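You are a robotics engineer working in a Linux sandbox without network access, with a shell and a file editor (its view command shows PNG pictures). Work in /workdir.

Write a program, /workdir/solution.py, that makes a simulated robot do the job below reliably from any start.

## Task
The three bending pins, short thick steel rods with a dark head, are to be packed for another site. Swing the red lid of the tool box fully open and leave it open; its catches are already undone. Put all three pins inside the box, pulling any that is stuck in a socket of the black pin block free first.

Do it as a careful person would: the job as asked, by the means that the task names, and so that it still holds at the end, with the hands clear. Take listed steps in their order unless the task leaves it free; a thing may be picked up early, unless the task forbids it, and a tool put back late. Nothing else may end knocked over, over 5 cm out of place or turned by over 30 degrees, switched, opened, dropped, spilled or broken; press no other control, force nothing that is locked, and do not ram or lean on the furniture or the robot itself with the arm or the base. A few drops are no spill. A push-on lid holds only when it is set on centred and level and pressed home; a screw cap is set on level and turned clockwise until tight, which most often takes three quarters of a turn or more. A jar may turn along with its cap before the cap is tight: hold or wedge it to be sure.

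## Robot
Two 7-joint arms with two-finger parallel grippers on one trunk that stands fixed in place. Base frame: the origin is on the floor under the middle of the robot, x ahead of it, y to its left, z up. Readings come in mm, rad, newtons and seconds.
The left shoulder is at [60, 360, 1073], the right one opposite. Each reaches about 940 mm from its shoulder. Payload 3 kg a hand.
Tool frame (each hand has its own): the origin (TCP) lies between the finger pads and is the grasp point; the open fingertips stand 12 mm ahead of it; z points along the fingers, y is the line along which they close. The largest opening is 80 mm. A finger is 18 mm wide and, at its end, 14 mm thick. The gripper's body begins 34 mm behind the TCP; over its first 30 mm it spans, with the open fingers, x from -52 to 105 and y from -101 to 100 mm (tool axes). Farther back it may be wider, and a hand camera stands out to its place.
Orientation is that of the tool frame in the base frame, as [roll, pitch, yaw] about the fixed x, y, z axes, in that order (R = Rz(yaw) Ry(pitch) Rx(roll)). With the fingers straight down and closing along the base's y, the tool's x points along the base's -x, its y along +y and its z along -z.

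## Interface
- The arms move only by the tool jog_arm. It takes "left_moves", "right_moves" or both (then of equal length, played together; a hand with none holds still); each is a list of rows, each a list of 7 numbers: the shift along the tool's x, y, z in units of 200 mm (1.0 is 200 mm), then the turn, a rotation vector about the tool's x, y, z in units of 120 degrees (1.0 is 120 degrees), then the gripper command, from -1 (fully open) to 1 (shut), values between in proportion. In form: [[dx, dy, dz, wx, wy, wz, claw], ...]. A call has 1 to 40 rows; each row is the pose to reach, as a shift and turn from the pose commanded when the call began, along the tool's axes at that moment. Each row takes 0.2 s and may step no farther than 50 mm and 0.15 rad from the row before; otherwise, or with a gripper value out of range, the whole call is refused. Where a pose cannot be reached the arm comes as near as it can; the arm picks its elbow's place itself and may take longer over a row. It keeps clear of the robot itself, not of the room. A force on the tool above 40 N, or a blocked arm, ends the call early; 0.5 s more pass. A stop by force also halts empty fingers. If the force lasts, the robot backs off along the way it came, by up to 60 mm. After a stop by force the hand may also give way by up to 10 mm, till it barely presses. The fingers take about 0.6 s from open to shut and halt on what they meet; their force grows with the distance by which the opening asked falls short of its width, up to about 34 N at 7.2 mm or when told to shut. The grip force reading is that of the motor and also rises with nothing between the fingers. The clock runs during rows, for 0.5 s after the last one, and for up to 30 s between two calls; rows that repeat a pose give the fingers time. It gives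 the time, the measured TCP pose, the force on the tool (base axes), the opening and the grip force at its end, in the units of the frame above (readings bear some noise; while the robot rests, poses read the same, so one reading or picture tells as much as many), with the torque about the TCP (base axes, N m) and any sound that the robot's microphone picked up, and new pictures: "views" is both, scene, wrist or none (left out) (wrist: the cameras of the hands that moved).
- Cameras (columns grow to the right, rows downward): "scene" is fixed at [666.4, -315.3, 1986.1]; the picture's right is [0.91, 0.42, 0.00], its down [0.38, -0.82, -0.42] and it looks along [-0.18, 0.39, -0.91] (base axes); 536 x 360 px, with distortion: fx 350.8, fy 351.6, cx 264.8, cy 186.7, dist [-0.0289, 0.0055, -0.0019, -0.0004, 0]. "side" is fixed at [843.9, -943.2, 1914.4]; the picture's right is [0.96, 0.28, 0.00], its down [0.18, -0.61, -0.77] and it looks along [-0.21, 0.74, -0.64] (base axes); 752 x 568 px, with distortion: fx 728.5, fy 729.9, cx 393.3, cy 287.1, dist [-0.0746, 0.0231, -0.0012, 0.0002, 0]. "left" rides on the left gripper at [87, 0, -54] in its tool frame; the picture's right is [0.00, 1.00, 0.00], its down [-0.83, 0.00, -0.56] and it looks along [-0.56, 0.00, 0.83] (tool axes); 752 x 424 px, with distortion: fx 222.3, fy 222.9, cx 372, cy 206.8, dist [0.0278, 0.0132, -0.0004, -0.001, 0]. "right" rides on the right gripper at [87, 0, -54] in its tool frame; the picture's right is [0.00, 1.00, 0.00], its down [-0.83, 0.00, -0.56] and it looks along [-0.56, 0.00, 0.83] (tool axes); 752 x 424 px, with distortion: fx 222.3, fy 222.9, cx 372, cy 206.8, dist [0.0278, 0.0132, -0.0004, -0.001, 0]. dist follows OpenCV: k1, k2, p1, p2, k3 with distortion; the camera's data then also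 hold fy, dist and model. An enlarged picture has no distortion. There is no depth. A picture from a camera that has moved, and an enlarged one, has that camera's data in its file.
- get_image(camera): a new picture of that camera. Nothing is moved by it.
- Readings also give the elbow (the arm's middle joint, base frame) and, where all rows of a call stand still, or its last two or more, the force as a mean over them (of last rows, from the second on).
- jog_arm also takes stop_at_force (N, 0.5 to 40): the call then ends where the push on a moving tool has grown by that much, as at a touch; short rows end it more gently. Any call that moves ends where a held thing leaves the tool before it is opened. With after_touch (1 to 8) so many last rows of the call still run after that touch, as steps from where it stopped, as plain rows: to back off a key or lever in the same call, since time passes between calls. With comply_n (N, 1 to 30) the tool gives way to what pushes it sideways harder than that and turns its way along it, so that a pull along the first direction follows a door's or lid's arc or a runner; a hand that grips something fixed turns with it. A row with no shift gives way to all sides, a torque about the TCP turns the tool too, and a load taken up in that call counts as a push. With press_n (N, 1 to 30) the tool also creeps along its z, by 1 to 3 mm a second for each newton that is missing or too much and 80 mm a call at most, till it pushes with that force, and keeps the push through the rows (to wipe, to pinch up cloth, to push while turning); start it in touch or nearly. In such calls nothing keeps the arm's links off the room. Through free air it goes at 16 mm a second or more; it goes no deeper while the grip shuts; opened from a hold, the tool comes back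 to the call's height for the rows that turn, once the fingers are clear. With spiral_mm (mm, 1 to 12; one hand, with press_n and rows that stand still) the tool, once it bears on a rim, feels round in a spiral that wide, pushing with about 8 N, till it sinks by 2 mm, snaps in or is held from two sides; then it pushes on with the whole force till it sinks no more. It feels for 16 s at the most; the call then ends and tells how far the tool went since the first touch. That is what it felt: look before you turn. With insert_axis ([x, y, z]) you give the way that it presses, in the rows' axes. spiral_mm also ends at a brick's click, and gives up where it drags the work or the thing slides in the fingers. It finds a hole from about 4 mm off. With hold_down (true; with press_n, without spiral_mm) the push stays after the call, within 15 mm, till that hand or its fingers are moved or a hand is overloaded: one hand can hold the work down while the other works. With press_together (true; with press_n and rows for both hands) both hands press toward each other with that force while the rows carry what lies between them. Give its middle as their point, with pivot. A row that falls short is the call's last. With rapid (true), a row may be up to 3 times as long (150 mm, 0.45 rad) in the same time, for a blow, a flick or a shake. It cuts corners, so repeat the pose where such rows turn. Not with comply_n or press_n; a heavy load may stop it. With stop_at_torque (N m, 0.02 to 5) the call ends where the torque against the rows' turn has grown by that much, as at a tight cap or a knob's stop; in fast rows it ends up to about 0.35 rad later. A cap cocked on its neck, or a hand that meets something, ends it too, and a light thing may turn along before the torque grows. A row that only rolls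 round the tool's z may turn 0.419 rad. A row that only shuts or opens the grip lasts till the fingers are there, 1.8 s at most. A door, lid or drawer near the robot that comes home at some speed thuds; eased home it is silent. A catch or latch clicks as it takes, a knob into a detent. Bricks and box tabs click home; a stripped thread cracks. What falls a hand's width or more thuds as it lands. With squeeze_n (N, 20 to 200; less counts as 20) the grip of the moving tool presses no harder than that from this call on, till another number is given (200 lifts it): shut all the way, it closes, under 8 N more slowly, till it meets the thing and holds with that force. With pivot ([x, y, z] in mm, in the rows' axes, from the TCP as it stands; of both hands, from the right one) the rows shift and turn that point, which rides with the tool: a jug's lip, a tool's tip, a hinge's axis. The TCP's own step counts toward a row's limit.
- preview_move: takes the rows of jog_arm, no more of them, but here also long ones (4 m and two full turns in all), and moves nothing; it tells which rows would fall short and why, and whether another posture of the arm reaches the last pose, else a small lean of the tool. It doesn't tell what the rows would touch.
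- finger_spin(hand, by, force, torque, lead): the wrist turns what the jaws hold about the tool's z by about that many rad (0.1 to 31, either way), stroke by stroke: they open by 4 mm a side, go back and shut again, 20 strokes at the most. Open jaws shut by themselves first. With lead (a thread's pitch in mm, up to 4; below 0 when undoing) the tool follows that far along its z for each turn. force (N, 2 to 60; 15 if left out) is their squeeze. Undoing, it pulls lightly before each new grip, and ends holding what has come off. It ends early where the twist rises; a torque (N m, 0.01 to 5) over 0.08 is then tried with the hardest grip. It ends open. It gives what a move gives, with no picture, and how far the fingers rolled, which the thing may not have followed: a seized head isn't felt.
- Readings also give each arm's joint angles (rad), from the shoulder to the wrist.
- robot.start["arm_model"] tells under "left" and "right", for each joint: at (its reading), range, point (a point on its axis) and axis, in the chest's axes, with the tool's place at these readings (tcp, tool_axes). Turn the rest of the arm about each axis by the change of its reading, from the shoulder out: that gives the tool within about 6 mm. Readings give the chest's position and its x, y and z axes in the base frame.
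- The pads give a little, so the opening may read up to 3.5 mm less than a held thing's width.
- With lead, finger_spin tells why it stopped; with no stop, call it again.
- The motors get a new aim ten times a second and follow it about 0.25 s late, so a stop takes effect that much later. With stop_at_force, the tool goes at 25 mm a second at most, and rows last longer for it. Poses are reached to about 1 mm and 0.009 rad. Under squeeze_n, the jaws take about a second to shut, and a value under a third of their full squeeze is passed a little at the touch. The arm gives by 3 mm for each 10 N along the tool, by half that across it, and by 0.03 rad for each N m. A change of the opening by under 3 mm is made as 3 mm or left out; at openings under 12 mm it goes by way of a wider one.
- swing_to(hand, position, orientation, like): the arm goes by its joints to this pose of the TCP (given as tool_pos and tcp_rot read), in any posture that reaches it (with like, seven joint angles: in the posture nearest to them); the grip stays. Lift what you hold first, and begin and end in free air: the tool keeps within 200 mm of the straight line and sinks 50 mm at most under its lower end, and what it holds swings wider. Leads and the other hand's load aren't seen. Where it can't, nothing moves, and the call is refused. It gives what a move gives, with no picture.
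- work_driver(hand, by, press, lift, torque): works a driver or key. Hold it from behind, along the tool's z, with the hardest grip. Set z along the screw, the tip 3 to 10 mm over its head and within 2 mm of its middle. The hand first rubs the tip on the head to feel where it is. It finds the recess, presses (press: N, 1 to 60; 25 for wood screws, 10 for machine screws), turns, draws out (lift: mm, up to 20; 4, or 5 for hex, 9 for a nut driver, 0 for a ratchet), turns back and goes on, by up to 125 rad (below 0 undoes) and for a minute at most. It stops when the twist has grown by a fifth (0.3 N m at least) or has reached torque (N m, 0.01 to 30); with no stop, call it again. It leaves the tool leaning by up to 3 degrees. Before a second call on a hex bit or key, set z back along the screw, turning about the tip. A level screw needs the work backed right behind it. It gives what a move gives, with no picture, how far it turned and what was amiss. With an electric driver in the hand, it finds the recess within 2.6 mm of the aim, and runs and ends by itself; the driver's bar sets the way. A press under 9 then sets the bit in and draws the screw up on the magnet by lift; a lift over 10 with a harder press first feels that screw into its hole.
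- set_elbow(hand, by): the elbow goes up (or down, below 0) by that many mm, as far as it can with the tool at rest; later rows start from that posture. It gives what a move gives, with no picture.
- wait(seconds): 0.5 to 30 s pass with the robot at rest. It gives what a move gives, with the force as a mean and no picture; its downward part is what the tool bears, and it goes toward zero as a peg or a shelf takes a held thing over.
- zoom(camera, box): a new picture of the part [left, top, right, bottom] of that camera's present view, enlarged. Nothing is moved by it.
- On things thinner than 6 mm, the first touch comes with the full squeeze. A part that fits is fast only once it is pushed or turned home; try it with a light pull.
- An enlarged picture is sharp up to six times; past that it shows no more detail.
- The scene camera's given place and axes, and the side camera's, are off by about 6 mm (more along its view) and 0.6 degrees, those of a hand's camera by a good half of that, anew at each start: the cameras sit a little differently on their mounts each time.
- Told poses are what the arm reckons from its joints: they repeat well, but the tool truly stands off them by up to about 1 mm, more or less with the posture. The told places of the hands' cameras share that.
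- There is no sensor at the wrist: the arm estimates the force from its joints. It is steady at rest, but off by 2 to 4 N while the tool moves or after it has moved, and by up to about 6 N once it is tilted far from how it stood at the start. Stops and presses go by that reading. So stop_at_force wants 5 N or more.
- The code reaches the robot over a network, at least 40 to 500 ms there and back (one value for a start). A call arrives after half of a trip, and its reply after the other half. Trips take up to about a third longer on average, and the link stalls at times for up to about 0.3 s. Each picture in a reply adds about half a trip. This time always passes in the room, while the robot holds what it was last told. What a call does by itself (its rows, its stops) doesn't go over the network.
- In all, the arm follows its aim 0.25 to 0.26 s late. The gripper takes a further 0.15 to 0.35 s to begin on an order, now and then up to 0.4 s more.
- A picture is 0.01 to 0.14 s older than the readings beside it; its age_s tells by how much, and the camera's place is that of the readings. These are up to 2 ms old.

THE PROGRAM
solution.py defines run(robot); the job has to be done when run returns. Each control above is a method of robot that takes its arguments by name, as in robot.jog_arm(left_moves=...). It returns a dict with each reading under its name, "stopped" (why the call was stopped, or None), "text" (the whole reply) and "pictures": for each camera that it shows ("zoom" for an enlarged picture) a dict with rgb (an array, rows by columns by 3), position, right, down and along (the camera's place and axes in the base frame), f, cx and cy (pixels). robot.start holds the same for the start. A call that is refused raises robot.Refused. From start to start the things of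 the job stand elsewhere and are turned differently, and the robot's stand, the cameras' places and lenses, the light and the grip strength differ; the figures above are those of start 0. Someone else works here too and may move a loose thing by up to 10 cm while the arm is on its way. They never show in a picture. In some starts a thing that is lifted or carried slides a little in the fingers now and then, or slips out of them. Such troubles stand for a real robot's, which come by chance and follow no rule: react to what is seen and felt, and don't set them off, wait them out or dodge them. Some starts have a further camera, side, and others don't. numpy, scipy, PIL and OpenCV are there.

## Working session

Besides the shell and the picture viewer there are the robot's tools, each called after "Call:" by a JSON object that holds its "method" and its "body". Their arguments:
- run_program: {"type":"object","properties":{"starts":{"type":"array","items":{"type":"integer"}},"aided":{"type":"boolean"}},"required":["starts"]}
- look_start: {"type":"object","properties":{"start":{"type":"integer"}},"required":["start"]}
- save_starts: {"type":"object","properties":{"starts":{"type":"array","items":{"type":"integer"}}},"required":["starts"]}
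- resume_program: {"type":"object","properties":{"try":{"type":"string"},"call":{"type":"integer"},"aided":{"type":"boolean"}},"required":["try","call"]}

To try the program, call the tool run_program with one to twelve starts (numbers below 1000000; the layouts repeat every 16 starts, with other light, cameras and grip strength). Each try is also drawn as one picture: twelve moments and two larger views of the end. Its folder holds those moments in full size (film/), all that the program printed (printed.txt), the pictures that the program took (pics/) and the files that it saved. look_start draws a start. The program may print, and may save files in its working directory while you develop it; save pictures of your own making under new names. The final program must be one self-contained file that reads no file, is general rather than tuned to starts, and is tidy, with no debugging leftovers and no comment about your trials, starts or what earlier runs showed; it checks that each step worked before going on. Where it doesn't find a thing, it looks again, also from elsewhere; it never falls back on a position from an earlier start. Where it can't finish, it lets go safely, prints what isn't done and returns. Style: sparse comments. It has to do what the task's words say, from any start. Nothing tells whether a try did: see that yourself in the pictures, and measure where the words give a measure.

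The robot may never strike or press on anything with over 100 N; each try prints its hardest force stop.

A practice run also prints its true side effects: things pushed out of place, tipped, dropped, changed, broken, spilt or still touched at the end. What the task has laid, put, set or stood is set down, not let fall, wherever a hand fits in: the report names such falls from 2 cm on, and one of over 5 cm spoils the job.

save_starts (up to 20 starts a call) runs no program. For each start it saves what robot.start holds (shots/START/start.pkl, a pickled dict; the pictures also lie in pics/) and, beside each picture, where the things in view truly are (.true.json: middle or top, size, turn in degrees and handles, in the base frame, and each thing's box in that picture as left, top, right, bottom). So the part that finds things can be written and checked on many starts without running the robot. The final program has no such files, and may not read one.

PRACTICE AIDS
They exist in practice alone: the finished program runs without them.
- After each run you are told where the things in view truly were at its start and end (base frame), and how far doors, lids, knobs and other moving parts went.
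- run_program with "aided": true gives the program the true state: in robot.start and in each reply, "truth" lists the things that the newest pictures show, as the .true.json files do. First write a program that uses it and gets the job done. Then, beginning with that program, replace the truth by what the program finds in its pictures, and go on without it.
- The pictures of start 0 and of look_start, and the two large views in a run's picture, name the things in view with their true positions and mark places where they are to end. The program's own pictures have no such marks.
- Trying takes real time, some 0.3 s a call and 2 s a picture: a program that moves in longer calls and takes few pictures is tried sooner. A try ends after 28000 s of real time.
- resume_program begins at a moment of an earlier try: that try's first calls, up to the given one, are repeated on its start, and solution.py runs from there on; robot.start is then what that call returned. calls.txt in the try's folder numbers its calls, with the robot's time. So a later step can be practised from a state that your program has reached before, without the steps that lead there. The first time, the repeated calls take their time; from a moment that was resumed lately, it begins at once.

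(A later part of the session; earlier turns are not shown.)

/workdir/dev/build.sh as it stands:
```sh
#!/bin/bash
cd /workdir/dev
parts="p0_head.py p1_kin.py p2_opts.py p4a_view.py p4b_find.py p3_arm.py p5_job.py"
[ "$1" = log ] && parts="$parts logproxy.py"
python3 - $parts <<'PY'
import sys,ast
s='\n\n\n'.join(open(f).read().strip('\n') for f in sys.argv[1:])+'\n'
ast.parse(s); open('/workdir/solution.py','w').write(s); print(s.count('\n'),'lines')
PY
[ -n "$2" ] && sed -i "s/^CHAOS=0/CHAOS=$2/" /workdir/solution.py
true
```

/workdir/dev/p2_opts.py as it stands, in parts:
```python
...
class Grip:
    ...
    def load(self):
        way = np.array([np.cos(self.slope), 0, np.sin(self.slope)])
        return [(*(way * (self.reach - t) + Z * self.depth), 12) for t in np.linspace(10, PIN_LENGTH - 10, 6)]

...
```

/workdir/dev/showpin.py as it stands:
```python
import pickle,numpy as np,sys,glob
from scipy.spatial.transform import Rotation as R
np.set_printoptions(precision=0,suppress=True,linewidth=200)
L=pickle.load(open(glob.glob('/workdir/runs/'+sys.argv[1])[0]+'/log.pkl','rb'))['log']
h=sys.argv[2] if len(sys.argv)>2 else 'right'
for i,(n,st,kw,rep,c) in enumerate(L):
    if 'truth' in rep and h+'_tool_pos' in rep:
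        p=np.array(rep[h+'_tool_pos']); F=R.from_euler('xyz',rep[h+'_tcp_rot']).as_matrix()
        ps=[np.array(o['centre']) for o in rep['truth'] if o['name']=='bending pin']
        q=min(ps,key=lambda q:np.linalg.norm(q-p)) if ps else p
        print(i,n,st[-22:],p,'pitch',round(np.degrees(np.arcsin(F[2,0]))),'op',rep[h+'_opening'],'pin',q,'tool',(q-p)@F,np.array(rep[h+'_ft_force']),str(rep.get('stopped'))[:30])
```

View /workdir/runs/044_start328/film.png

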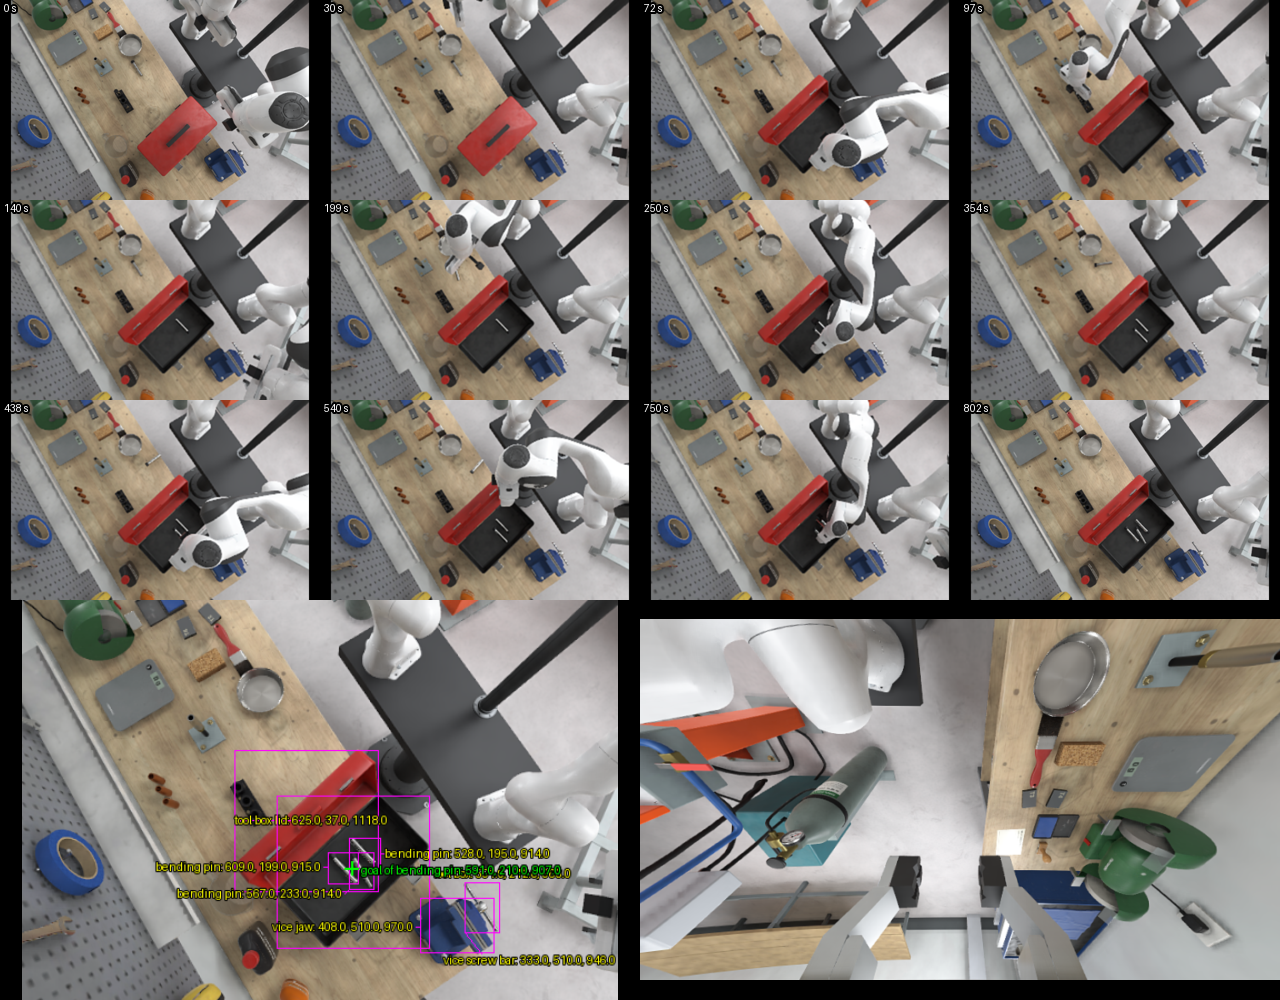

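```bash
cd /workdir/runs/044_start328; ls; ls pics | grep png | tr '\n' ' '; cat ../../dev/replay.py; python3 - <<'E'
import json,glob,numpy as np
for f in sorted(glob.glob('pics/*.json')):
    d=json.load(open(f))
    print(f[5:-5],np.round(d['position']).astype(int).tolist(),end=' | ')
E
```

```text
calls.txt
film
film.png
pics
printed.txt
solution.py
000_left.png 000_right.png 000_scene.png 000_side.png 006_left.png 011_right.png 014_right.png 021_left.png 023_left.png 039_left.png 047_right.png 050_right.png 062_right.png 067_right.png 081_left.png 083_left.png 094_left.png 101_right.png 105_right.png 110_right.png 117_right.png 119_right.png 130_right.png 135_right.png 141_right.png 143_right.png 154_right.png 164_left.png 166_left.png 178_left.png 184_right.png 187_right.png 196_left.png 198_left.png 209_left.png 214_right.png 217_right.png 226_left.png 228_left.png 239_left.png 244_right.png 247_right.png 256_left.png 258_left.png 268_left.png 273_right.png 276_right.png 285_left.png 287_left.png 298_left.png 303_right.png 306_right.png 315_left.png 324_right.png 327_right.png 332_right.png 335_right.png 338_right.png 341_right.png 344_right.png 348_right.png 353_left.png 356_left.png 362_right.png 364_right.png 372_right.png 375_right.png 378_right.png 388_right.png 394_right.png 399_right.png 405_right.png 409_right.png 417_left.png import pickle,glob,os,cv2,sys,numpy as np,time
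np.set_printoptions(precision=2,suppress=True,linewidth=170)
class Halt(BaseException): pass
class Replay:
    class Refused(Exception): pass
    def __init__(s,d,stop):
        d='/workdir/runs/'+d; s.L=pickle.load(open(d+'/log.pkl','rb'))['log']; s.stop=stop; s.i=0
        files=[f for f in sorted(glob.glob(d+'/pics/*.png'),key=lambda f:int(os.path.basename(f).split('_')[0])) if not os.path.basename(f).startswith('000_')]
        for i,(name,st,kw,rep,cpu) in enumerate(s.L):
            for cam,p in rep.get('pictures',{}).items():
                f=f'{d}/pics/000_{cam}.png' if i==0 and len(rep['pictures'])>2 else files.pop(0)
                if i<=stop: p['rgb']=cv2.imread(f)[:,:,::-1].copy()
        s.start=s.L[0][3]
    def __getattr__(s,name):
        def g(**kw):
            s.i+=1
            if s.i>s.stop: raise Halt
            n,st,k,rep,cpu=s.L[s.i]; assert n==name,(s.i,n,name)
            if 'refused' in rep: raise s.Refused(rep['refused'])
            if name=='swing_to' and s.i+2<len(s.L) and s.L[s.i+1][0]=='jog_arm' and s.L[s.i+1][1].endswith('swing/g'): s.i+=2; rep=s.L[s.i][3]
            return rep
        return g
def replay(d,stop,halt_in=None):
    """Job as it was after call stop; halts at the next call or on entering the method halt_in."""
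    import types
    m=types.ModuleType('sol'); sys.modules['sol']=m; G=m.__dict__
    exec(open(f'/workdir/runs/{d}/solution.py').read(),G)
    R=Replay(d,stop); job=G['Job'](R)
    if halt_in:
        f=getattr(G['Job'],halt_in)
        def h(self,*a,**k):
            if R.i>=stop: raise Halt
            return f(self,*a,**k)
        setattr(G['Job'],halt_in,h)
    try: job.do()
    except Halt: pass
    if halt_in: setattr(G['Job'],halt_in,f)
    return job,G
000_left [341, 231, 1489] | 000_right [240, -80, 1502] | 000_scene [658, 117, 2061] | 000_side [740, 692, 1735] | 006_left [565, 336, 1334] | 011_right [453, -329, 1294] | 014_right [433, -61, 1295] | 021_left [538, 489, 1088] | 023_left [542, 470, 1066] | 039_left [570, 328, 1356] | 047_right [620, -213, 1078] | 050_right [636, -210, 1042] | 062_right [522, 143, 1208] | 067_right [526, 138, 1186] | 081_left [568, -168, 1065] | 083_left [566, -170, 1000] | 094_left [568, 330, 1355] | 101_right [404, -252, 1295] | 105_right [572, -419, 1294] | 110_right [514, -95, 1294] | 117_right [564, -324, 1076] | 119_right [564, -325, 1011] | 130_right [574, 146, 1159] | 135_right [574, 147, 1159] | 141_right [751, -214, 1078] | 143_right [749, -197, 1042] | 154_right [523, -210, 1109] | 164_left [642, -206, 1102] | 166_left [642, -206, 1036] | 178_left [569, 329, 1356] | 184_right [439, -167, 1295] | 187_right [606, -335, 1294] | 196_left [579, -293, 1102] | 198_left [579, -295, 1036] | 209_left [569, 331, 1356] | 214_right [351, -269, 1294] | 217_right [520, -436, 1294] | 226_left [604, -274, 1079] | 228_left [604, -275, 1014] | 239_left [570, 330, 1355] | 244_right [358, -163, 1294] | 247_right [526, -331, 1294] | 256_left [532, -250, 1078] | 258_left [534, -251, 1013] | 268_left [569, 330, 1356] | 273_right [327, -231, 1294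] | 276_right [494, -398, 1294] | 285_left [379, -233, 1079] | 287_left [377, -234, 1013] | 298_left [571, 331, 1356] | 303_right [286, -210, 1294] | 306_right [454, -378, 1294] | 315_left [531, -186, 1078] | 324_right [286, -210, 1294] | 327_right [453, -378, 1294] | 332_right [453, -42, 1294] | 335_right [453, -330, 1294] | 338_right [433, -59, 1293] | 341_right [641, -368, 1294] | 344_right [313, -200, 1294] | 348_right [392, -519, 1294] | 353_left [393, 201, 1296] | 356_left [394, 450, 1296] | 362_right [378, -235, 1076] | 364_right [377, -235, 1011] | 372_right [499, -210, 1076] | 375_right [506, -212, 1076] | 378_right [500, -212, 1011] | 388_right [575, 271, 1159] | 394_right [518, 141, 1155] | 399_right [548, 146, 1160] | 405_right [582, 273, 1160] | 409_right [583, 273, 1159] | 417_left [571, 332, 1356] | 
```

```bash
cd /workdir/dev && ./build.sh log; sed -n 60,85p ../runs/044_start328/calls.txt | tr '\n' ';'; python3 - <<'E'
from PIL import Image
fs=['081_left','083_left','166_left','198_left','228_left','287_left']
W=Image.new('RGB',(752*2,424*3))
for i,f in enumerate(fs): W.paste(Image.open(f'/workdir/runs/044_start328/pics/{f}.png'),((i%2)*752,(i//2)*424))
W.save('/tmp/m328.png')
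E
```

```text
1759 lines
60 146.8 s swing_to;61 151.0 s jog_arm;62 151.1 s get_image;63 154.6 s jog_arm;64 154.7 s get_image;65 157.7 s jog_arm;66 159.7 s jog_arm;67 162.3 s jog_arm;68 166.5 s swing_to;69 168.2 s swing_to;70 170.6 s swing_to;71 172.2 s swing_to;72 175.4 s jog_arm;73 175.5 s get_image;74 177.3 s swing_to;75 179.5 s swing_to;76 182.2 s swing_to;77 183.9 s swing_to;78 186.2 s jog_arm;79 186.2 s get_image;80 188.7 s swing_to;81 190.6 s swing_to;82 190.8 s get_image;83 194.8 s swing_to;84 197.0 s swing_to;85 199.1 s swing_to;
```

View /tmp/m328.png

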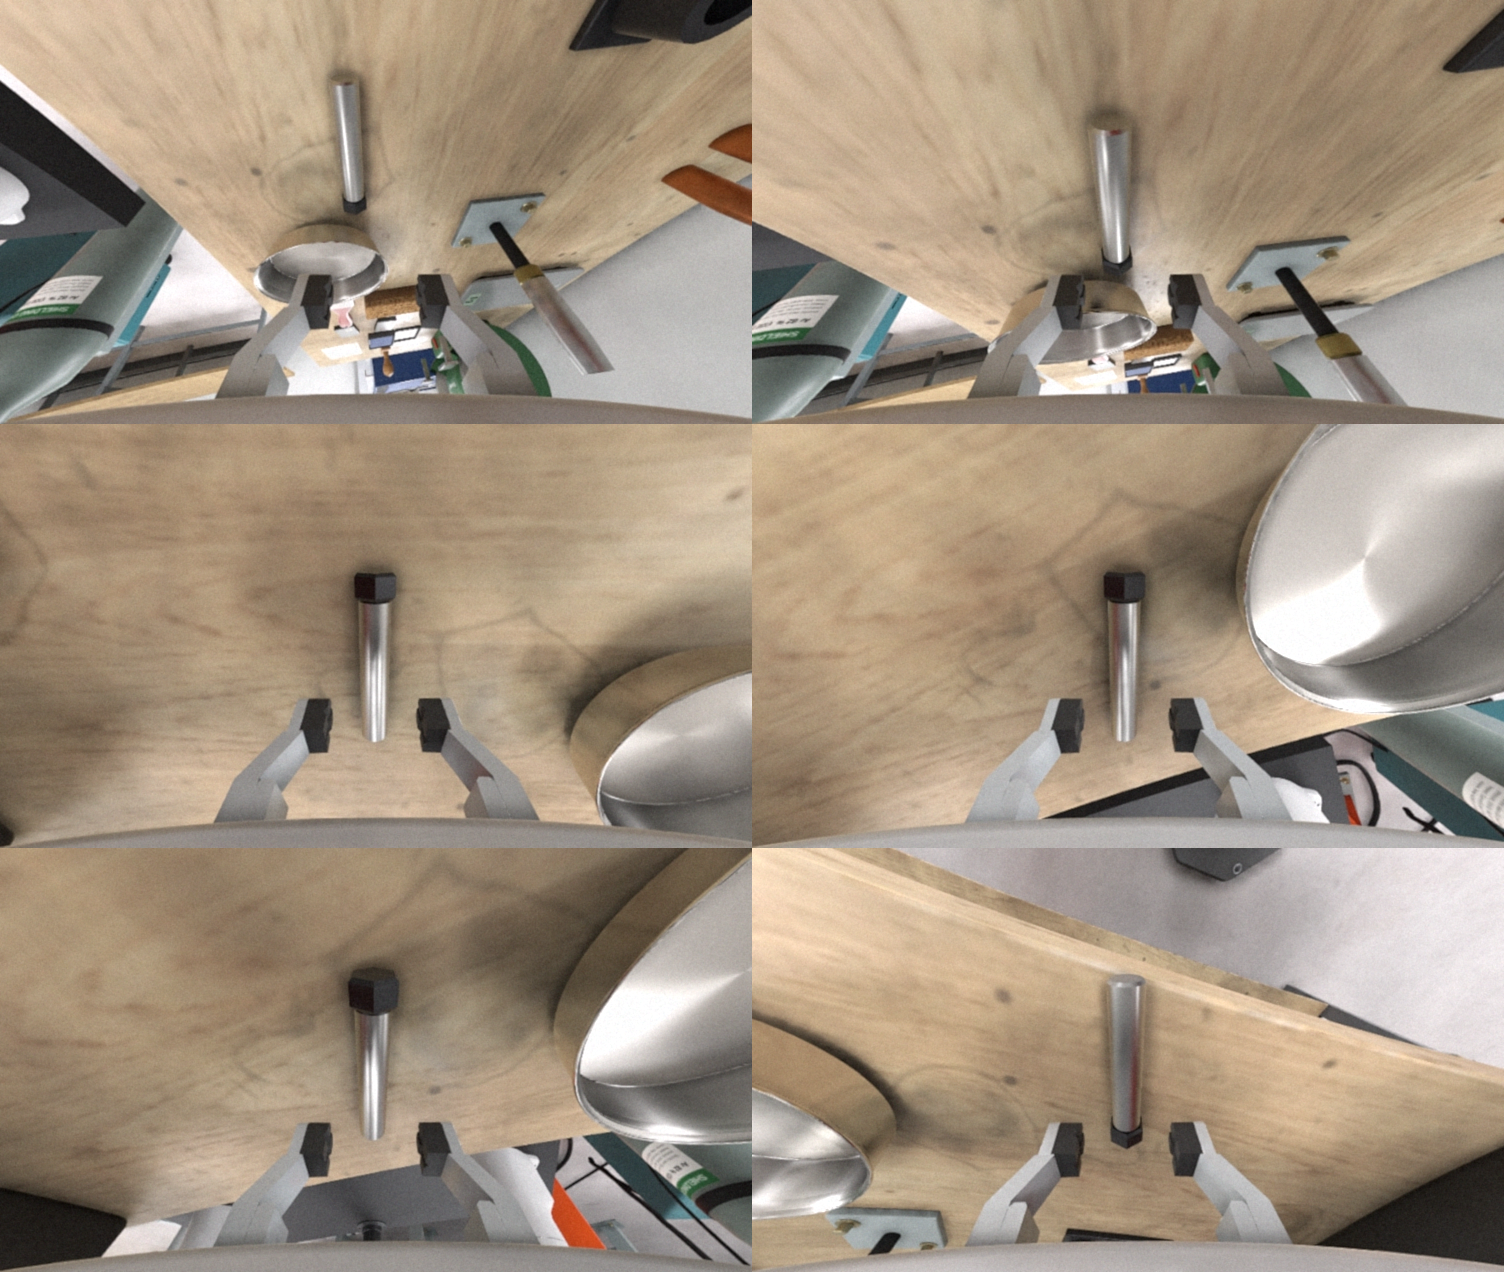

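Call:
{"method": "run_program", "body": {"starts": [328,326], "aided": true}}

```text
start 328: the program ran to its end; ended at 505 s after 248 calls; force stops 0; side effects: none; picture: runs/045_start328/film.png
truly, at the start (base frame, mm): tool box lid middle [591.0, 213.0, 1067.0], turned to -0.0 degrees (shut 0.0, open 105.0); bending pin middle [748.0, -180.0, 965.0], turned 0.0 degrees; tool box middle [592.0, 212.0, 963.0], turned -169.0 degrees; bending pin middle [748.0, -80.0, 965.0], turned 0.0 degrees; bending pin middle [570.0, -267.0, 910.0], turned 0.0 degrees
truly, at the end (base frame, mm): tool box lid middle [624.0, 37.0, 1118.0], turned to 105.0 degrees (shut 0.0, open 105.0); bending pin middle [650.0, 196.0, 915.0], turned -170.0 degrees; tool box middle [591.0, 211.0, 963.0], turned -169.0 degrees; bending pin middle [526.0, 194.0, 915.0], turned 12.0 degrees; bending pin middle [583.0, 216.0, 915.0], turned 11.0 degrees; vice jaw middle [408.0, 510.0, 970.0], slid to -0.0 (shut 0.0, open 80.0); vice screw bar middle [333.0, 510.0, 946.0], turned to -0.0 degrees (shut 0.0, open 200.0)
truly, parts that move: tool box lid turns from 0 (shut) to 105 (open) degrees: -0 at the start, -0 to 105 on the way, 105 at the end; right tool box catch turns from 0 (shut) to 90 (open) degrees: 90 at the start, 90 to 90 on the way, 90 at the end; left tool box catch turns from 0 (shut) to 90 (open) degrees: 90 at the start, 90 to 90 on the way, 90 at the end; anti-spatter spray bottle trigger turns from 0 (shut) to 20 (open) degrees: -0 at the start, -0 to -0 on the way, -0 at the end; vice jaw slides from 0 (shut) to 80 (open) mm: -0 at the start, -0 to -0 on the way, -0 at the end; vice screw bar turns from 0 (shut) to 200 (open) degrees: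 -0 at the start, -0 to -0 on the way, -0 at the end
Trouble: the pin slipped out of the fingers
Trouble: the pin has been moved
Trouble: the pin has been moved
Trouble: the pin slipped out of the fingers
Trouble: the pin slipped out of the fingers
Done: the lid is open and the pins are in the box

start 326: the program ran to its end; ended at 675 s after 317 calls; force stops 0; side effects: none; picture: runs/045_start326/film.png
truly, at the start (base frame, mm): tool box lid middle [560.0, 180.0, 1067.0], turned to -0.0 degrees (shut 0.0, open 105.0); bending pin middle [748.0, -230.0, 965.0], turned 0.0 degrees; tool box middle [560.0, 179.0, 963.0], turned 157.0 degrees; bending pin middle [748.0, -130.0, 965.0], turned 0.0 degrees; bending pin middle [570.0, -317.0, 910.0], turned 0.0 degrees
truly, at the end (base frame, mm): tool box lid middle [490.0, 16.0, 1118.0], turned to 105.0 degrees (shut 0.0, open 105.0); bending pin middle [494.0, 227.0, 914.0], turned 159.0 degrees; tool box middle [558.0, 180.0, 963.0], turned 157.0 degrees; bending pin middle [592.0, 192.0, 915.0], turned 160.0 degrees; bending pin middle [547.0, 206.0, 915.0], turned -23.0 degrees; vice jaw middle [408.0, 460.0, 970.0], slid to -0.0 (shut 0.0, open 80.0); vice screw bar middle [333.0, 460.0, 946.0], turned to -0.0 degrees (shut 0.0, open 200.0)
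truly, parts that move: tool box lid turns from 0 (shut) to 105 (open) degrees: -0 at the start, -0 to 105 on the way, 105 at the end; right tool box catch turns from 0 (shut) to 90 (open) degrees: 90 at the start, 90 to 90 on the way, 90 at the end; left tool box catch turns from 0 (shut) to 90 (open) degrees: 90 at the start, 90 to 90 on the way, 90 at the end; vice jaw slides from 0 (shut) to 80 (open) mm: -0 at the start, -0 to -0 on the way, -0 at the end; anti-spatter spray bottle trigger turns from 0 (shut) to 20 (open) degrees: -0 at the start, -0 to -0 on the way, -0 at the end; vice screw bar turns from 0 (shut) to 200 (open) degrees: -0 at the start, -0 to -0 on the way, -0 at the end; right workbench drawer slides from 0 (shut) to 415 (open) mm: 0 at the start, 0 to 0 on the way, 0 at the end
Trouble: the pin slipped out of the fingers
Trouble: the pin slipped out of the fingers
Trouble: the pin slipped out of the fingers
Trouble: the pin slipped out of the fingers
Trouble: the pin slipped as it was laid
Done: the lid is open and the pins are in the box
```

```bash
cd /workdir/dev && python3 events.py '045_*' | cut -c1-170; python3 showpin.py '045_start328' left | grep -v "op 80\|op 79\|op 4[12]" | cut -c1-170 | head -50
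```

```text
045_start326 cpu 73 max 6
   5 l take_stock [(570, -317, 910), (748, -230, 965), (748, -130, 965)]
   50 r lay [(550, -179, 911), (570, -317, 910), (748, -130, 965)]
   72 l lay [(494, 226, 1099), (570, -317, 910), (748, -130, 965)]
   76 l lay [(494, 227, 914), (570, -317, 910), (748, -130, 965)]
   87 r fetch_pin/pick/pull_free LOST [ 570. -326.  914.] -> [ 570. -326.  938.] [0. 1. 1.] stopped in row 5 (right hand): the held thing left the tool; the comma
   131 l lay [(494, 227, 914), (698, 486, 911), (748, -130, 965)]
   142 l lay [(494, 227, 914), (548, 206, 1099), (748, -130, 965)]
   146 l lay [(494, 227, 914), (547, 206, 915), (748, -130, 965)]
   168 r lay [(494, 227, 914), (547, 206, 915), (551, -179, 911)]
   182 l fetch_pin/pick/pull_free LOST [ 557. -183.  914.] -> [ 556. -183.  965.] [-2.  2. -2.] stopped in row 10 (left hand): the held thing left the tool; the comma
   182 l fetch_pin/pick/pull_free ['heard: thud']
   191 l take_stock [(494, 227, 914), (547, 206, 915), (554, -185, 911)]
   217 l lay/travel LOST [ 512. -231.  987.] -> [ 521. -189. 1141.] [-1.  2.  0.] stopped (left hand): the held thing left the tool; the commanded pose 
   217 l lay/travel ['heard: thud, thud']
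   223 l take_stock [(473, -326, 911), (494, 227, 914), (547, 206, 915)]
   245 l lay/travel LOST [ 531. -260. 1018.] -> [ 529. -231. 1098.] [-1. -0. -0.] stopped (left hand): the held thing left the tool; the commanded pose 
   245 l lay/travel ['heard: thud']
   250 l take_stock [(494, 227, 914), (547, 206, 915), (632, -269, 911)]
   268 r lay LOST [ 616. -240. 1024.] -> [ 617. -240.  984.] [ 1.  1. -0.] stopped in row 6 (right hand): the held thing left the tool; the comma
   268 r lay ['heard: thud']
   277 l take_stock [(494, 227, 914), (547, 206, 915), (628, -236, 911)]
   306 l lay [(494, 227, 914), (547, 206, 915), (591, 187, 1100)]
   310 l lay [(494, 227, 914), (547, 206, 915), (592, 192, 915)]
045_start328 cpu 76 max 6
   5 l take_stock [(570, -267, 910), (748, -180, 965), (748, -80, 965)]
   42 r lay/travel LOST [ 746. -182. 1056.] -> [ 715. -184. 1058.] [ 2. -1.  0.] stopped (right hand): the held thing left the tool; the commanded pose
   42 r lay/travel ['heard: thud']
   47 l take_stock [(510, -294, 911), (644, -223, 911), (748, -80, 965)]
   72 r lay [(510, -294, 911), (529, 191, 1114), (644, -223, 911)]
   76 r lay [(510, -294, 911), (526, 194, 915), (644, -223, 911)]
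   109 r lay [(526, 194, 915), (580, 216, 1098), (644, -223, 911)]
   113 r lay [(526, 194, 915), (583, 216, 915), (644, -223, 911)]
   130 l fetch_pin/pick/pull_free LOST [ 628. -230.  917.] -> [ 628. -230.  944.] [ 0.  1. -3.] stopped in row 6 (left hand): the held thing left the tool; the comman
   138 l take_stock [(526, 194, 915), (583, 216, 915), (643, -225, 911)]
   187 r lay [(526, 194, 915), (581, -150, 910), (583, 216, 915)]
   202 l fetch_pin/pick/pull_free LOST [ 574. -154.  914.] -> [ 574. -154.  964.] [-0.  2. -2.] stopped in row 10 (left hand): the held thing left the tool; the comma
   211 l take_stock [(526, 194, 915), (574, -123, 911), (583, 216, 915)]
   239 l lay [(526, 194, 915), (583, 216, 915), (646, 197, 1091)]
   243 l lay [(526, 194, 915), (583, 216, 915), (650, 196, 915)]
20 jog_arm en_lid/set_fingers/jog [ 568.  332. 1033.] pitch -40 op 70.0 pin [748. -80. 965.] tool [-293.  101.  333.] [-1.  1. -3.] None
21 jog_arm open_lid/swing_lid/jog [ 571.  315. 1113.] pitch -32 op 70.0 pin [748. -80. 965.] tool [-279.  100.  349.] [-0.  1. -5.] None
22 jog_arm open_lid/swing_lid/jog [ 580.  272. 1182.] pitch -24 op 70.0 pin [748. -80. 965.] tool [-255.  102.  352.] [-1.  3. -2.] None
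23 jog_arm open_lid/swing_lid/jog [ 592.  207. 1231.] pitch -16 op 70.0 pin [748. -80. 965.] tool [-224.  102.  342.] [-1.  5.  2.] None
24 jog_arm open_lid/swing_lid/jog [ 607.  129. 1252.] pitch -8 op 70.0 pin [748. -80. 965.] tool [-187.  101.  318.] [2. 2. 1.] None
25 jog_arm open_lid/swing_lid/jog [ 622.   48. 1244.] pitch 0 op 70.0 pin [748. -80. 965.] tool [-148.  101.  280.] [ 1. -0.  1.] None
129 jog_arm n/pick/set_fingers/jog [ 628. -230.  917.] pitch 30 op 18.4 pin [ 644. -224.  910.] tool [11. -0. 14.] [-1. -0. -0.] None
130 jog_arm pin/pick/pull_free/jog [ 628. -230.  944.] pitch 30 op 0.0 pin [ 643. -225.  911.] tool [-3.  1. 37.] [ 0.  1. -3.] stopped in row 6 (left hand): 
201 jog_arm n/pick/set_fingers/jog [ 574. -154.  914.] pitch 0 op 18.2 pin [ 581. -150.  910.] tool [9. 0. 4.] [-2.  1. -1.] None
202 jog_arm pin/pick/pull_free/jog [ 574. -154.  964.] pitch 0 op 0.0 pin [ 573. -122.  911.] tool [ 15. -29.  54.] [-0.  2. -2.] stopped in row 10 (left hand):
232 jog_arm n/pick/set_fingers/jog [ 570. -125.  921.] pitch 15 op 18.0 pin [ 573. -122.  911.] tool [ 2. -0. 11.] [-1.  3.  0.] None
233 jog_arm pin/pick/pull_free/jog [ 570. -125.  971.] pitch 15 op 18.0 pin [ 574. -122.  960.] tool [ 2.  0. 12.] [-2.  1. -5.] None
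234 swing_to _step/lay/travel/swing [ 560. -188.  986.] pitch 12 op 18.0 pin [ 563. -184.  975.] tool [ 2. -0. 12.] [-2.  2. -5.] None
235 swing_to _step/lay/travel/swing [ 576.  -26. 1284.] pitch 7 op 18.0 pin [ 578.  -22. 1273.] tool [ 2. -0. 12.] [-1.  2. -3.] None
236 swing_to _step/lay/travel/swing [ 614.   72. 1293.] pitch 4 op 18.0 pin [ 615.   75. 1282.] tool [ 2. -0. 11.] [ 1.  2. -3.] None
237 swing_to _step/lay/travel/swing [ 703.  211. 1103.] pitch -1 op 18.0 pin [ 702.  213. 1091.] tool [ 2. -1. 12.] [ 0.  1. -4.] None
238 swing_to _step/lay/travel/swing [ 647.  194. 1102.] pitch 0 op 18.0 pin [ 646.  197. 1090.] tool [ 3. -0. 12.] [ 0. -0. -3.] None
240 jog_arm empt/next_step/lay/jog [646. 193. 926.] pitch 0 op 18.0 pin [646. 195. 915.] tool [ 2.  0. 11.] [-1.  2.  3.] None
241 jog_arm ep/lay/set_fingers/jog [646. 193. 926.] pitch 0 op 30.0 pin [650. 196. 915.] tool [ 2.  4. 11.] [-0.  2. -0.] None
242 jog_arm empt/next_step/lay/jog [ 646.  193. 1102.] pitch 0 op 30.0 pin [650. 196. 915.] tool [  2.   4. 187.] [ 1.  1. -2.] None
244 swing_to _box/look/travel/swing [ 585.  243. 1301.] pitch 0 op 30.0 pin [583. 216. 915.] tool [-25.  -7. 386.] [-0.  1. -2.] None
```

```bash
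cd /workdir/dev && cp final_040.py ../solution.py; sed -n 325,370p ../runs/044_start328/calls.txt | tr '\n' ';'; python3 - <<'E'
from PIL import Image
fs=['378_right','388_right','394_right','399_right','405_right','409_right']
W=Image.new('RGB',(752*2,424*3))
for i,f in enumerate(fs): W.paste(Image.open(f'/workdir/runs/044_start328/pics/{f}.png'),((i%2)*752,(i//2)*424))
W.save('/tmp/m328b.png')
E
```

```text
325 695.4 s jog_arm;326 695.5 s get_image;327 699.6 s swing_to;328 701.6 s jog_arm;329 701.8 s get_image;330 705.2 s jog_arm;331 705.3 s get_image;332 708.2 s jog_arm;333 710.2 s jog_arm;334 712.8 s jog_arm;335 715.5 s swing_to;336 717.1 s swing_to;337 718.4 s swing_to;338 719.6 s swing_to;339 721.6 s swing_to;340 723.8 s swing_to;341 723.9 s get_image;342 732.2 s jog_arm;343 735.0 s jog_arm;344 737.0 s swing_to;345 740.3 s swing_to;346 742.0 s swing_to;347 742.1 s get_image;348 750.4 s jog_arm;349 753.4 s jog_arm;350 754.7 s swing_to;351 755.0 s get_image;352 763.3 s jog_arm;353 766.1 s jog_arm;354 768.5 s swing_to;355 770.8 s swing_to;356 772.7 s swing_to;357 772.8 s get_image;358 780.9 s jog_arm;359 783.0 s jog_arm;360 786.4 s jog_arm;361 786.5 s get_image;362 789.1 s swing_to;363 790.8 s swing_to;364 792.7 s swing_to;365 794.0 s swing_to;366 796.3 s swing_to;367 797.8 s swing_to;368 797.9 s get_image;369 799.5 s swing_to;370 801.7 s swing_to;
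```

View /tmp/m328b.png

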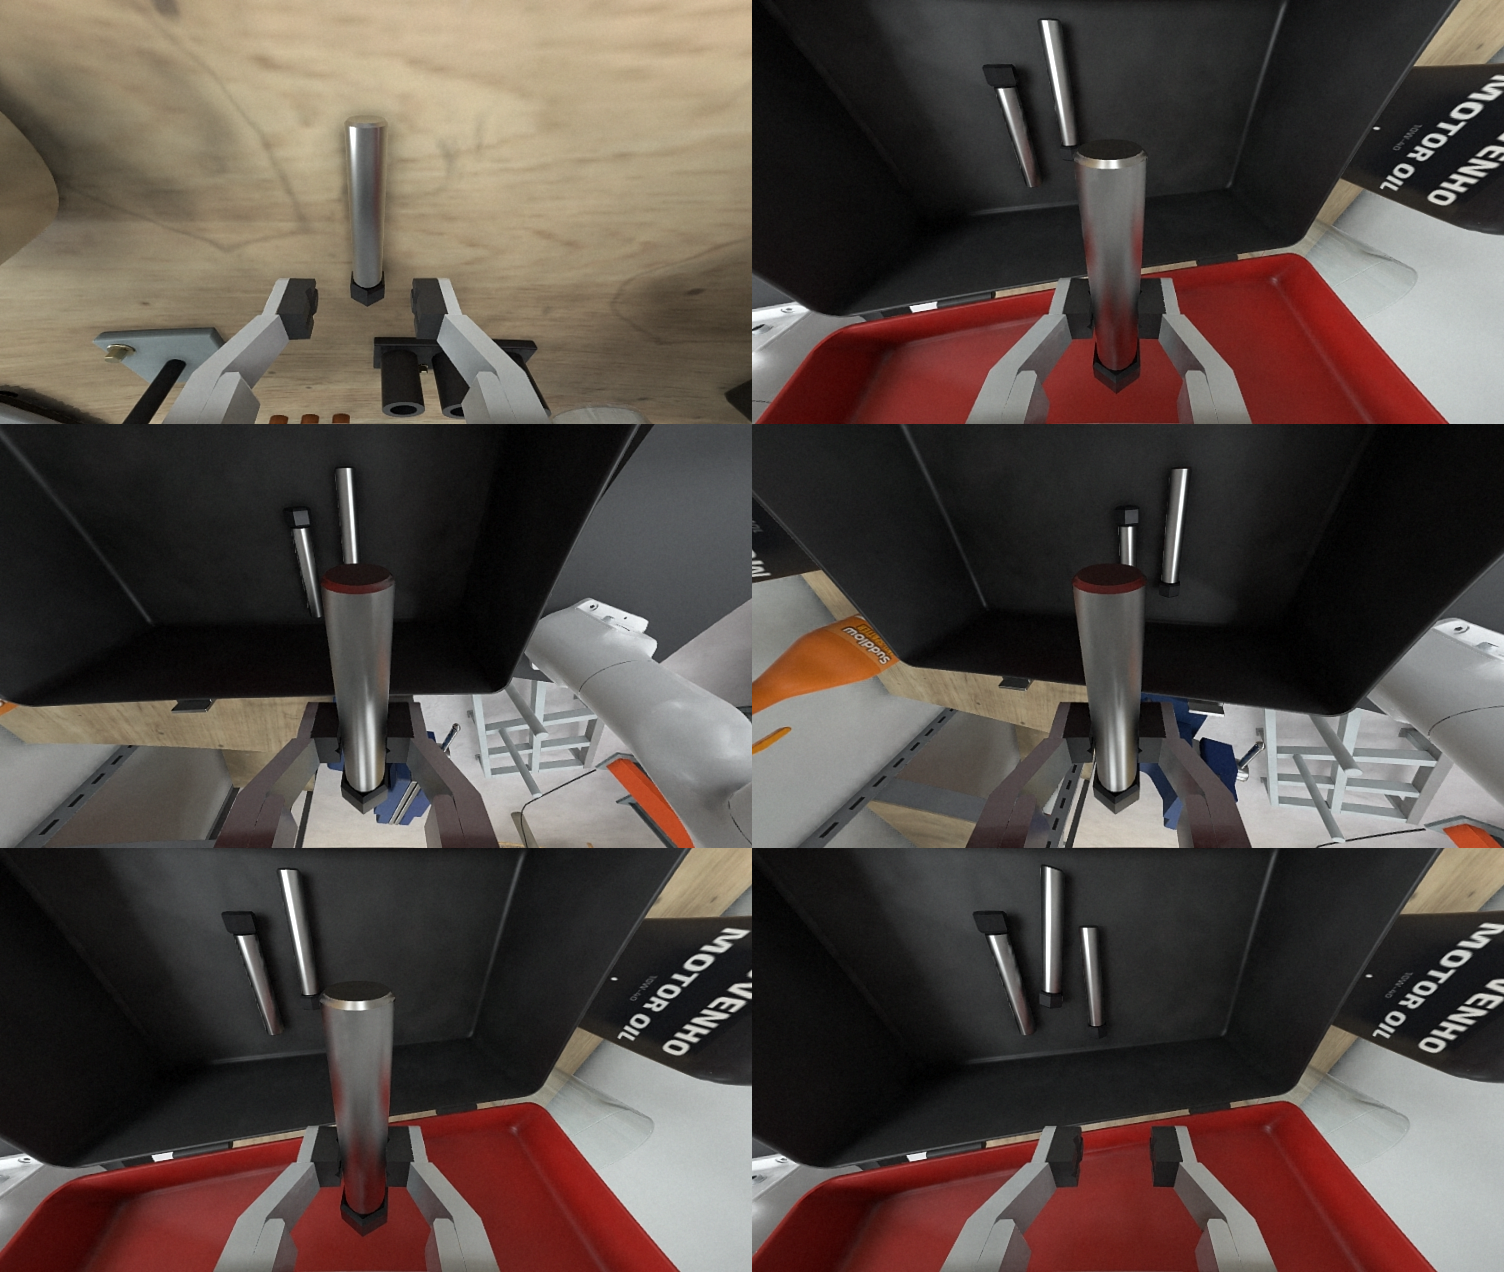

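```bash
cd /workdir/dev && cat t_slips.py; python3 t_slips.py 2>&1 | cut -c1-150 | tail -70; grep -l "slipped" ../runs/*/printed.txt | sed 's/.*runs.//; s/.printed.txt//' | tr '\n' ' '
```

```text
import pickle,glob,numpy as np
np.set_printoptions(precision=0,suppress=True,linewidth=200)
tot=0;N=0;carries=0
for d in sorted(glob.glob('/workdir/runs/0*')):
    if d.split('/')[-1]<'009' or not glob.glob(d+'/log.pkl'): continue
    L=pickle.load(open(d+'/log.pkl','rb'))['log']; prev=L[0][3]; N+=1; n=0; held=None
    for i,(name,st,kw,rep,cpu) in enumerate(L):
        h=kw.get('hand') or ('left' if 'left_moves' in kw else 'right')
        if h+'_opening' not in rep or name=='get_image': continue
        if 'pick/set_fingers' in st and 14<rep[h+'_opening']<29: held=(rep['clock'],np.array(rep[h+'_tool_pos'])); n+=1; carries+=1
        if 14<prev[h+'_opening']<29 and rep[h+'_opening']<10:
            end=None
            for x in L[i:]:
                if x[0]=='get_image' and 'truth' in x[3]:
                    P=[tuple(int(v) for v in o['centre']) for o in x[3]['truth'] if o['name']=='bending pin']
                    if len(P)==3: end=[p for p in P if p[2]!=965 and p[2] not in(914,915) and p not in known]; break
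            print(d.split('/')[-1],'carry',n,h[0],st.split('/')[3:5],f"t {prev['clock']-held[0]:.1f}..{rep['clock']-held[0]:.1f}",held[1],np.array(prev[h+'_tool_pos']),np.array(rep[h+'_tool_pos']),end)
        if name!='get_image': prev=rep
        known=[]
print(N,carries)
009_start208 carry 2 r ['lay', 'travel'] t 4.5..6.4 [ 620. -222.  914.] [ 607. -216.  967.] [ 642. -156. 1001.] [(627, -161, 911)]
009_start211 carry 1 l ['pick', 'pull_free'] t 0.0..1.7 [ 570. -263.  918.] [ 570. -263.  918.] [ 570. -263.  951.] [(575, -266, 911)]
009_start211 carry 2 r ['lay', 'jog'] t 36.7..39.5 [748. -79. 995.] [ 625. -150. 1056.] [ 626. -150.  996.] None
009_start213 carry 3 r ['pick', 'pull_free'] t 0.0..2.3 [ 570. -322.  914.] [ 570. -322.  914.] [ 570. -322.  963.] [(604, -312, 911)]
010_start219 carry 1 r ['lay', 'travel'] t 5.4..6.6 [ 570. -310.  914.] [ 588. -322.  963.] [ 574. -220. 1018.] [(642, -210, 911)]
010_start222 carry 3 l ['lay', 'travel'] t 6.0..7.4 [ 569. -268.  916.] [ 532. -200. 1142.] [ 556. -154. 1167.] [(560, -20, 911)]
010_start222 carry 4 l ['pick', 'pull_free'] t 0.0..3.0 [566. -26. 914.] [566. -26. 914.] [567. -26. 964.] [(558, -8, 911)]
011_start224 carry 2 r ['pick', 'pull_free'] t 0.0..2.5 [ 700. -247.  914.] [ 700. -247.  914.] [ 700. -247.  961.] [(703, -234, 911)]
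011_start230 carry 5 l ['lay', 'travel'] t 2.6..5.8 [ 584. -142.  916.] [ 585. -142.  966.] [ 591. -161. 1101.] [(688, -275, 911)]
011_start230 carry 7 l ['lay', 'travel'] t 2.5..5.7 [ 579. -157.  914.] [ 579. -157.  964.] [ 533. -204. 1098.] [(538, -181, 911)]
011_start234 carry 2 l ['pick', 'pull_free'] t 0.0..1.7 [ 570. -269.  915.] [ 570. -269.  915.] [ 570. -269.  948.] [(572, -267, 911)]
011_start243 carry 3 l ['pick', 'pull_free'] t 0.0..1.6 [ 573. -183.  916.] [ 573. -183.  916.] [ 574. -183.  939.] [(580, -180, 910)]
018_start1054 carry 2 l ['lay', 'travel'] t 2.9..6.6 [ 748. -181.  996.] [ 748. -180. 1050.] [ 617. -226. 1268.] [(539, 177, 11), (570, -267, 911)]
018_start1057 carry 1 r ['lay', 'travel'] t 5.7..7.2 [ 521. -260.  914.] [ 516. -239. 1020.] [ 490. -163. 1054.] [(366, -163, 911)]
018_start8 carry 2 l ['pick', 'pull_free'] t 0.0..1.8 [ 570. -279.  920.] [ 570. -279.  920.] [ 570. -280.  954.] [(579, -264, 911)]
019_start1104 carry 1 r ['pick', 'pull_free'] t 0.0..2.4 [ 619. -226.  913.] [ 619. -226.  913.] [ 619. -226.  962.] [(641, -213, 911)]
020_start1120 carry 2 r ['pick', 'pull_free'] t 0.0..2.7 [ 620. -226.  914.] [ 620. -226.  914.] [ 620. -226.  964.] [(622, -212, 911)]
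020_start1133 carry 1 r ['pick', 'pull_free'] t 0.0..1.6 [ 664. -303.  914.] [ 664. -303.  914.] [ 665. -302.  941.] [(663, -295, 910)]
020_start1133 carry 4 r ['pick', 'pull_free'] t 0.0..2.8 [ 558. -245.  915.] [ 558. -245.  915.] [ 558. -244.  964.] [(549, -255, 911), (663, -295, 91
020_start1133 carry 5 l ['pick', 'pull_free'] t 0.0..2.4 [ 542. -252.  917.] [ 542. -252.  917.] [ 542. -252.  960.] [(558, -230, 911), (663, -295, 91
020_start1133 carry 8 l ['lay', 'travel'] t 2.7..6.7 [ 593. -190.  917.] [ 594. -189.  967.] [ 562. -177. 1204.] [(527, -332, 911)]
020_start1133 carry 9 r ['pick', 'pull_free'] t 0.0..2.7 [ 536. -333.  923.] [ 536. -333.  923.] [ 534. -331.  968.] [(516, -322, 911)]
021_start1133 carry 2 r ['pick', 'pull_free'] t 0.0..2.5 [ 536. -330.  927.] [ 536. -330.  927.] [ 536. -329.  970.] [(531, -332, 910)]
026_start1140 carry 3 r ['lay', 'travel'] t 2.6..5.6 [ 521. -211.  914.] [ 521. -211.  964.] [ 549. -102.  984.] [(665, -44, 936), (547, -106, 911)]
026_start1140 carry 4 r ['lay', 'travel'] t 4.6..6.0 [549. -99. 914.] [560. -89. 965.] [ 576.  -27. 1017.] [(665, -44, 936), (577, -31, 911)]
026_start1145 carry 4 r ['fetch_pin', 'pick'] t 0.0..2.1 [ 478. -226.  914.] [ 478. -226.  914.] [ 478. -224.  948.] [(634, -189, 911), (481, -224, 91
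026_start1145 carry 5 l ['lay', 'travel'] t 2.8..6.8 [ 476. -228.  914.] [ 475. -228.  964.] [ 464. -179. 1042.] [(634, -189, 911), (465, -173, 911)]
027_start1153 carry 2 r ['fetch_pin', 'pick'] t 0.0..1.5 [ 520. -276.  914.] [ 520. -276.  914.] [ 520. -276.  940.] [(609, -267, 911), (518, -267, 91
027_start1153 carry 5 l ['fetch_pin', 'pick'] t 0.0..1.4 [ 517. -277.  916.] [ 517. -277.  916.] [ 517. -278.  941.] [(519, -268, 910)]
028_start1201 carry 3 r ['fetch_pin', 'pick'] t 0.0..1.8 [ 520. -261.  914.] [ 520. -261.  914.] [ 520. -261.  940.] [(521, -267, 911)]
038_start1213 carry 1 r ['lay', 'travel'] t 10.4..12.7 [ 796. -182.  996.] [ 774. -195. 1089.] [ 774. -195. 1088.] [(657, -190, 911), (620, -267, 911)
038_start1213 carry 3 r ['lay', 'travel'] t 12.4..14.5 [798. -81. 995.] [ 640. -184. 1205.] [ 640. -184. 1205.] [(562, -164, 910), (655, -250, 911)]
038_start1218 carry 3 r ['lay', 'travel'] t 42.3..44.7 [699. -80. 995.] [ 499.  147. 1112.] [ 472.  -25. 1113.] [(94, -371, 11)]
038_start1220 carry 4 r ['fetch_pin', '_pick'] t 0.0..2.0 [ 520. -211.  914.] [ 520. -211.  914.] [ 520. -211.  952.] [(526, -214, 911)]
038_start1227 carry 3 r ['lay', 'travel'] t 12.5..14.9 [ 748. -132.  995.] [ 510.   34. 1134.] [ 510.   34. 1134.] [(520, 5, 927)]
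039_start1229 carry 1 r ['lay', 'travel'] t 18.3..20.9 [ 796. -180.  995.] [ 532.  151. 1134.] [ 532.  151. 1134.] [(620, -267, 910)]
039_start1234 carry 2 r ['lay', 'travel'] t 13.2..15.7 [ 699. -181.  995.] [ 492.  172. 1134.] [ 492.  172. 1134.] []
039_start1234 carry 3 r ['lay', 'travel'] t 19.4..21.8 [698. -81. 995.] [ 504.  201. 1135.] [ 504.  201. 1135.] []
039_start1236 carry 1 r ['lay', 'travel'] t 11.2..13.4 [ 699. -131.  994.] [ 501.  155. 1134.] [ 501.  155. 1134.] [(520, -217, 910)]
039_start1236 carry 2 r ['lay', 'travel'] t 11.2..13.5 [698. -30. 995.] [ 532.  220. 1135.] [ 532.  220. 1134.] [(520, -217, 910)]
039_start1243 carry 2 r ['lay', 'travel'] t 12.9..15.2 [ 749. -231.  995.] [ 539.  -34. 1138.] [ 539.  -34. 1138.] []
039_start1243 carry 3 r ['lay', 'travel'] t 16.0..18.3 [ 747. -131.  995.] [ 500.   86. 1134.] [ 500.   86. 1134.] []
040_start317 carry 4 r ['fetch_pin', 'pick'] t 0.0..2.5 [ 561. -208.  914.] [ 561. -208.  914.] [ 561. -208.  964.] [(549, -207, 911)]
Traceback (most recent call last):
  File "/workdir/dev/t_slips.py", line 17, in <module>
    print(d.split('/')[-1],'carry',n,h[0],st.split('/')[3:5],f"t {prev['clock']-held[0]:.1f}..{rep['clock']-held[0]:.1f}",held[1],np.array(prev[h+'_to
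                                                                                ~~~~^^^
TypeError: 'NoneType' object is not subscriptable
009_start208 009_start211 009_start213 010_start219 010_start222 011_start224 011_start230 011_start234 011_start243 018_start1054 018_start1057 018_start8 019_start1104 019_start1105 019_start1106 019_start1107 019_start1108 019_start1109 019_start1110 019_start1112 019_start1114 019_start1117 019_start1118 019_start1119 020_start1120 020_start1133 021_start1133 026_start1136 026_start1137 026_start1138 026_start1139 026_start1140 026_start1142 026_start1145 026_start1147 027_start1153 028_start1201 030_start312 030_start313 030_start314 030_start317 030_start321 038_start1213 038_start1218 038_start1220 038_start1227 039_start1229 039_start1234 039_start1236 039_start1243 040_start317 042_start317 043_start317 044_start326 044_start328 045_start326 045_start328 
```

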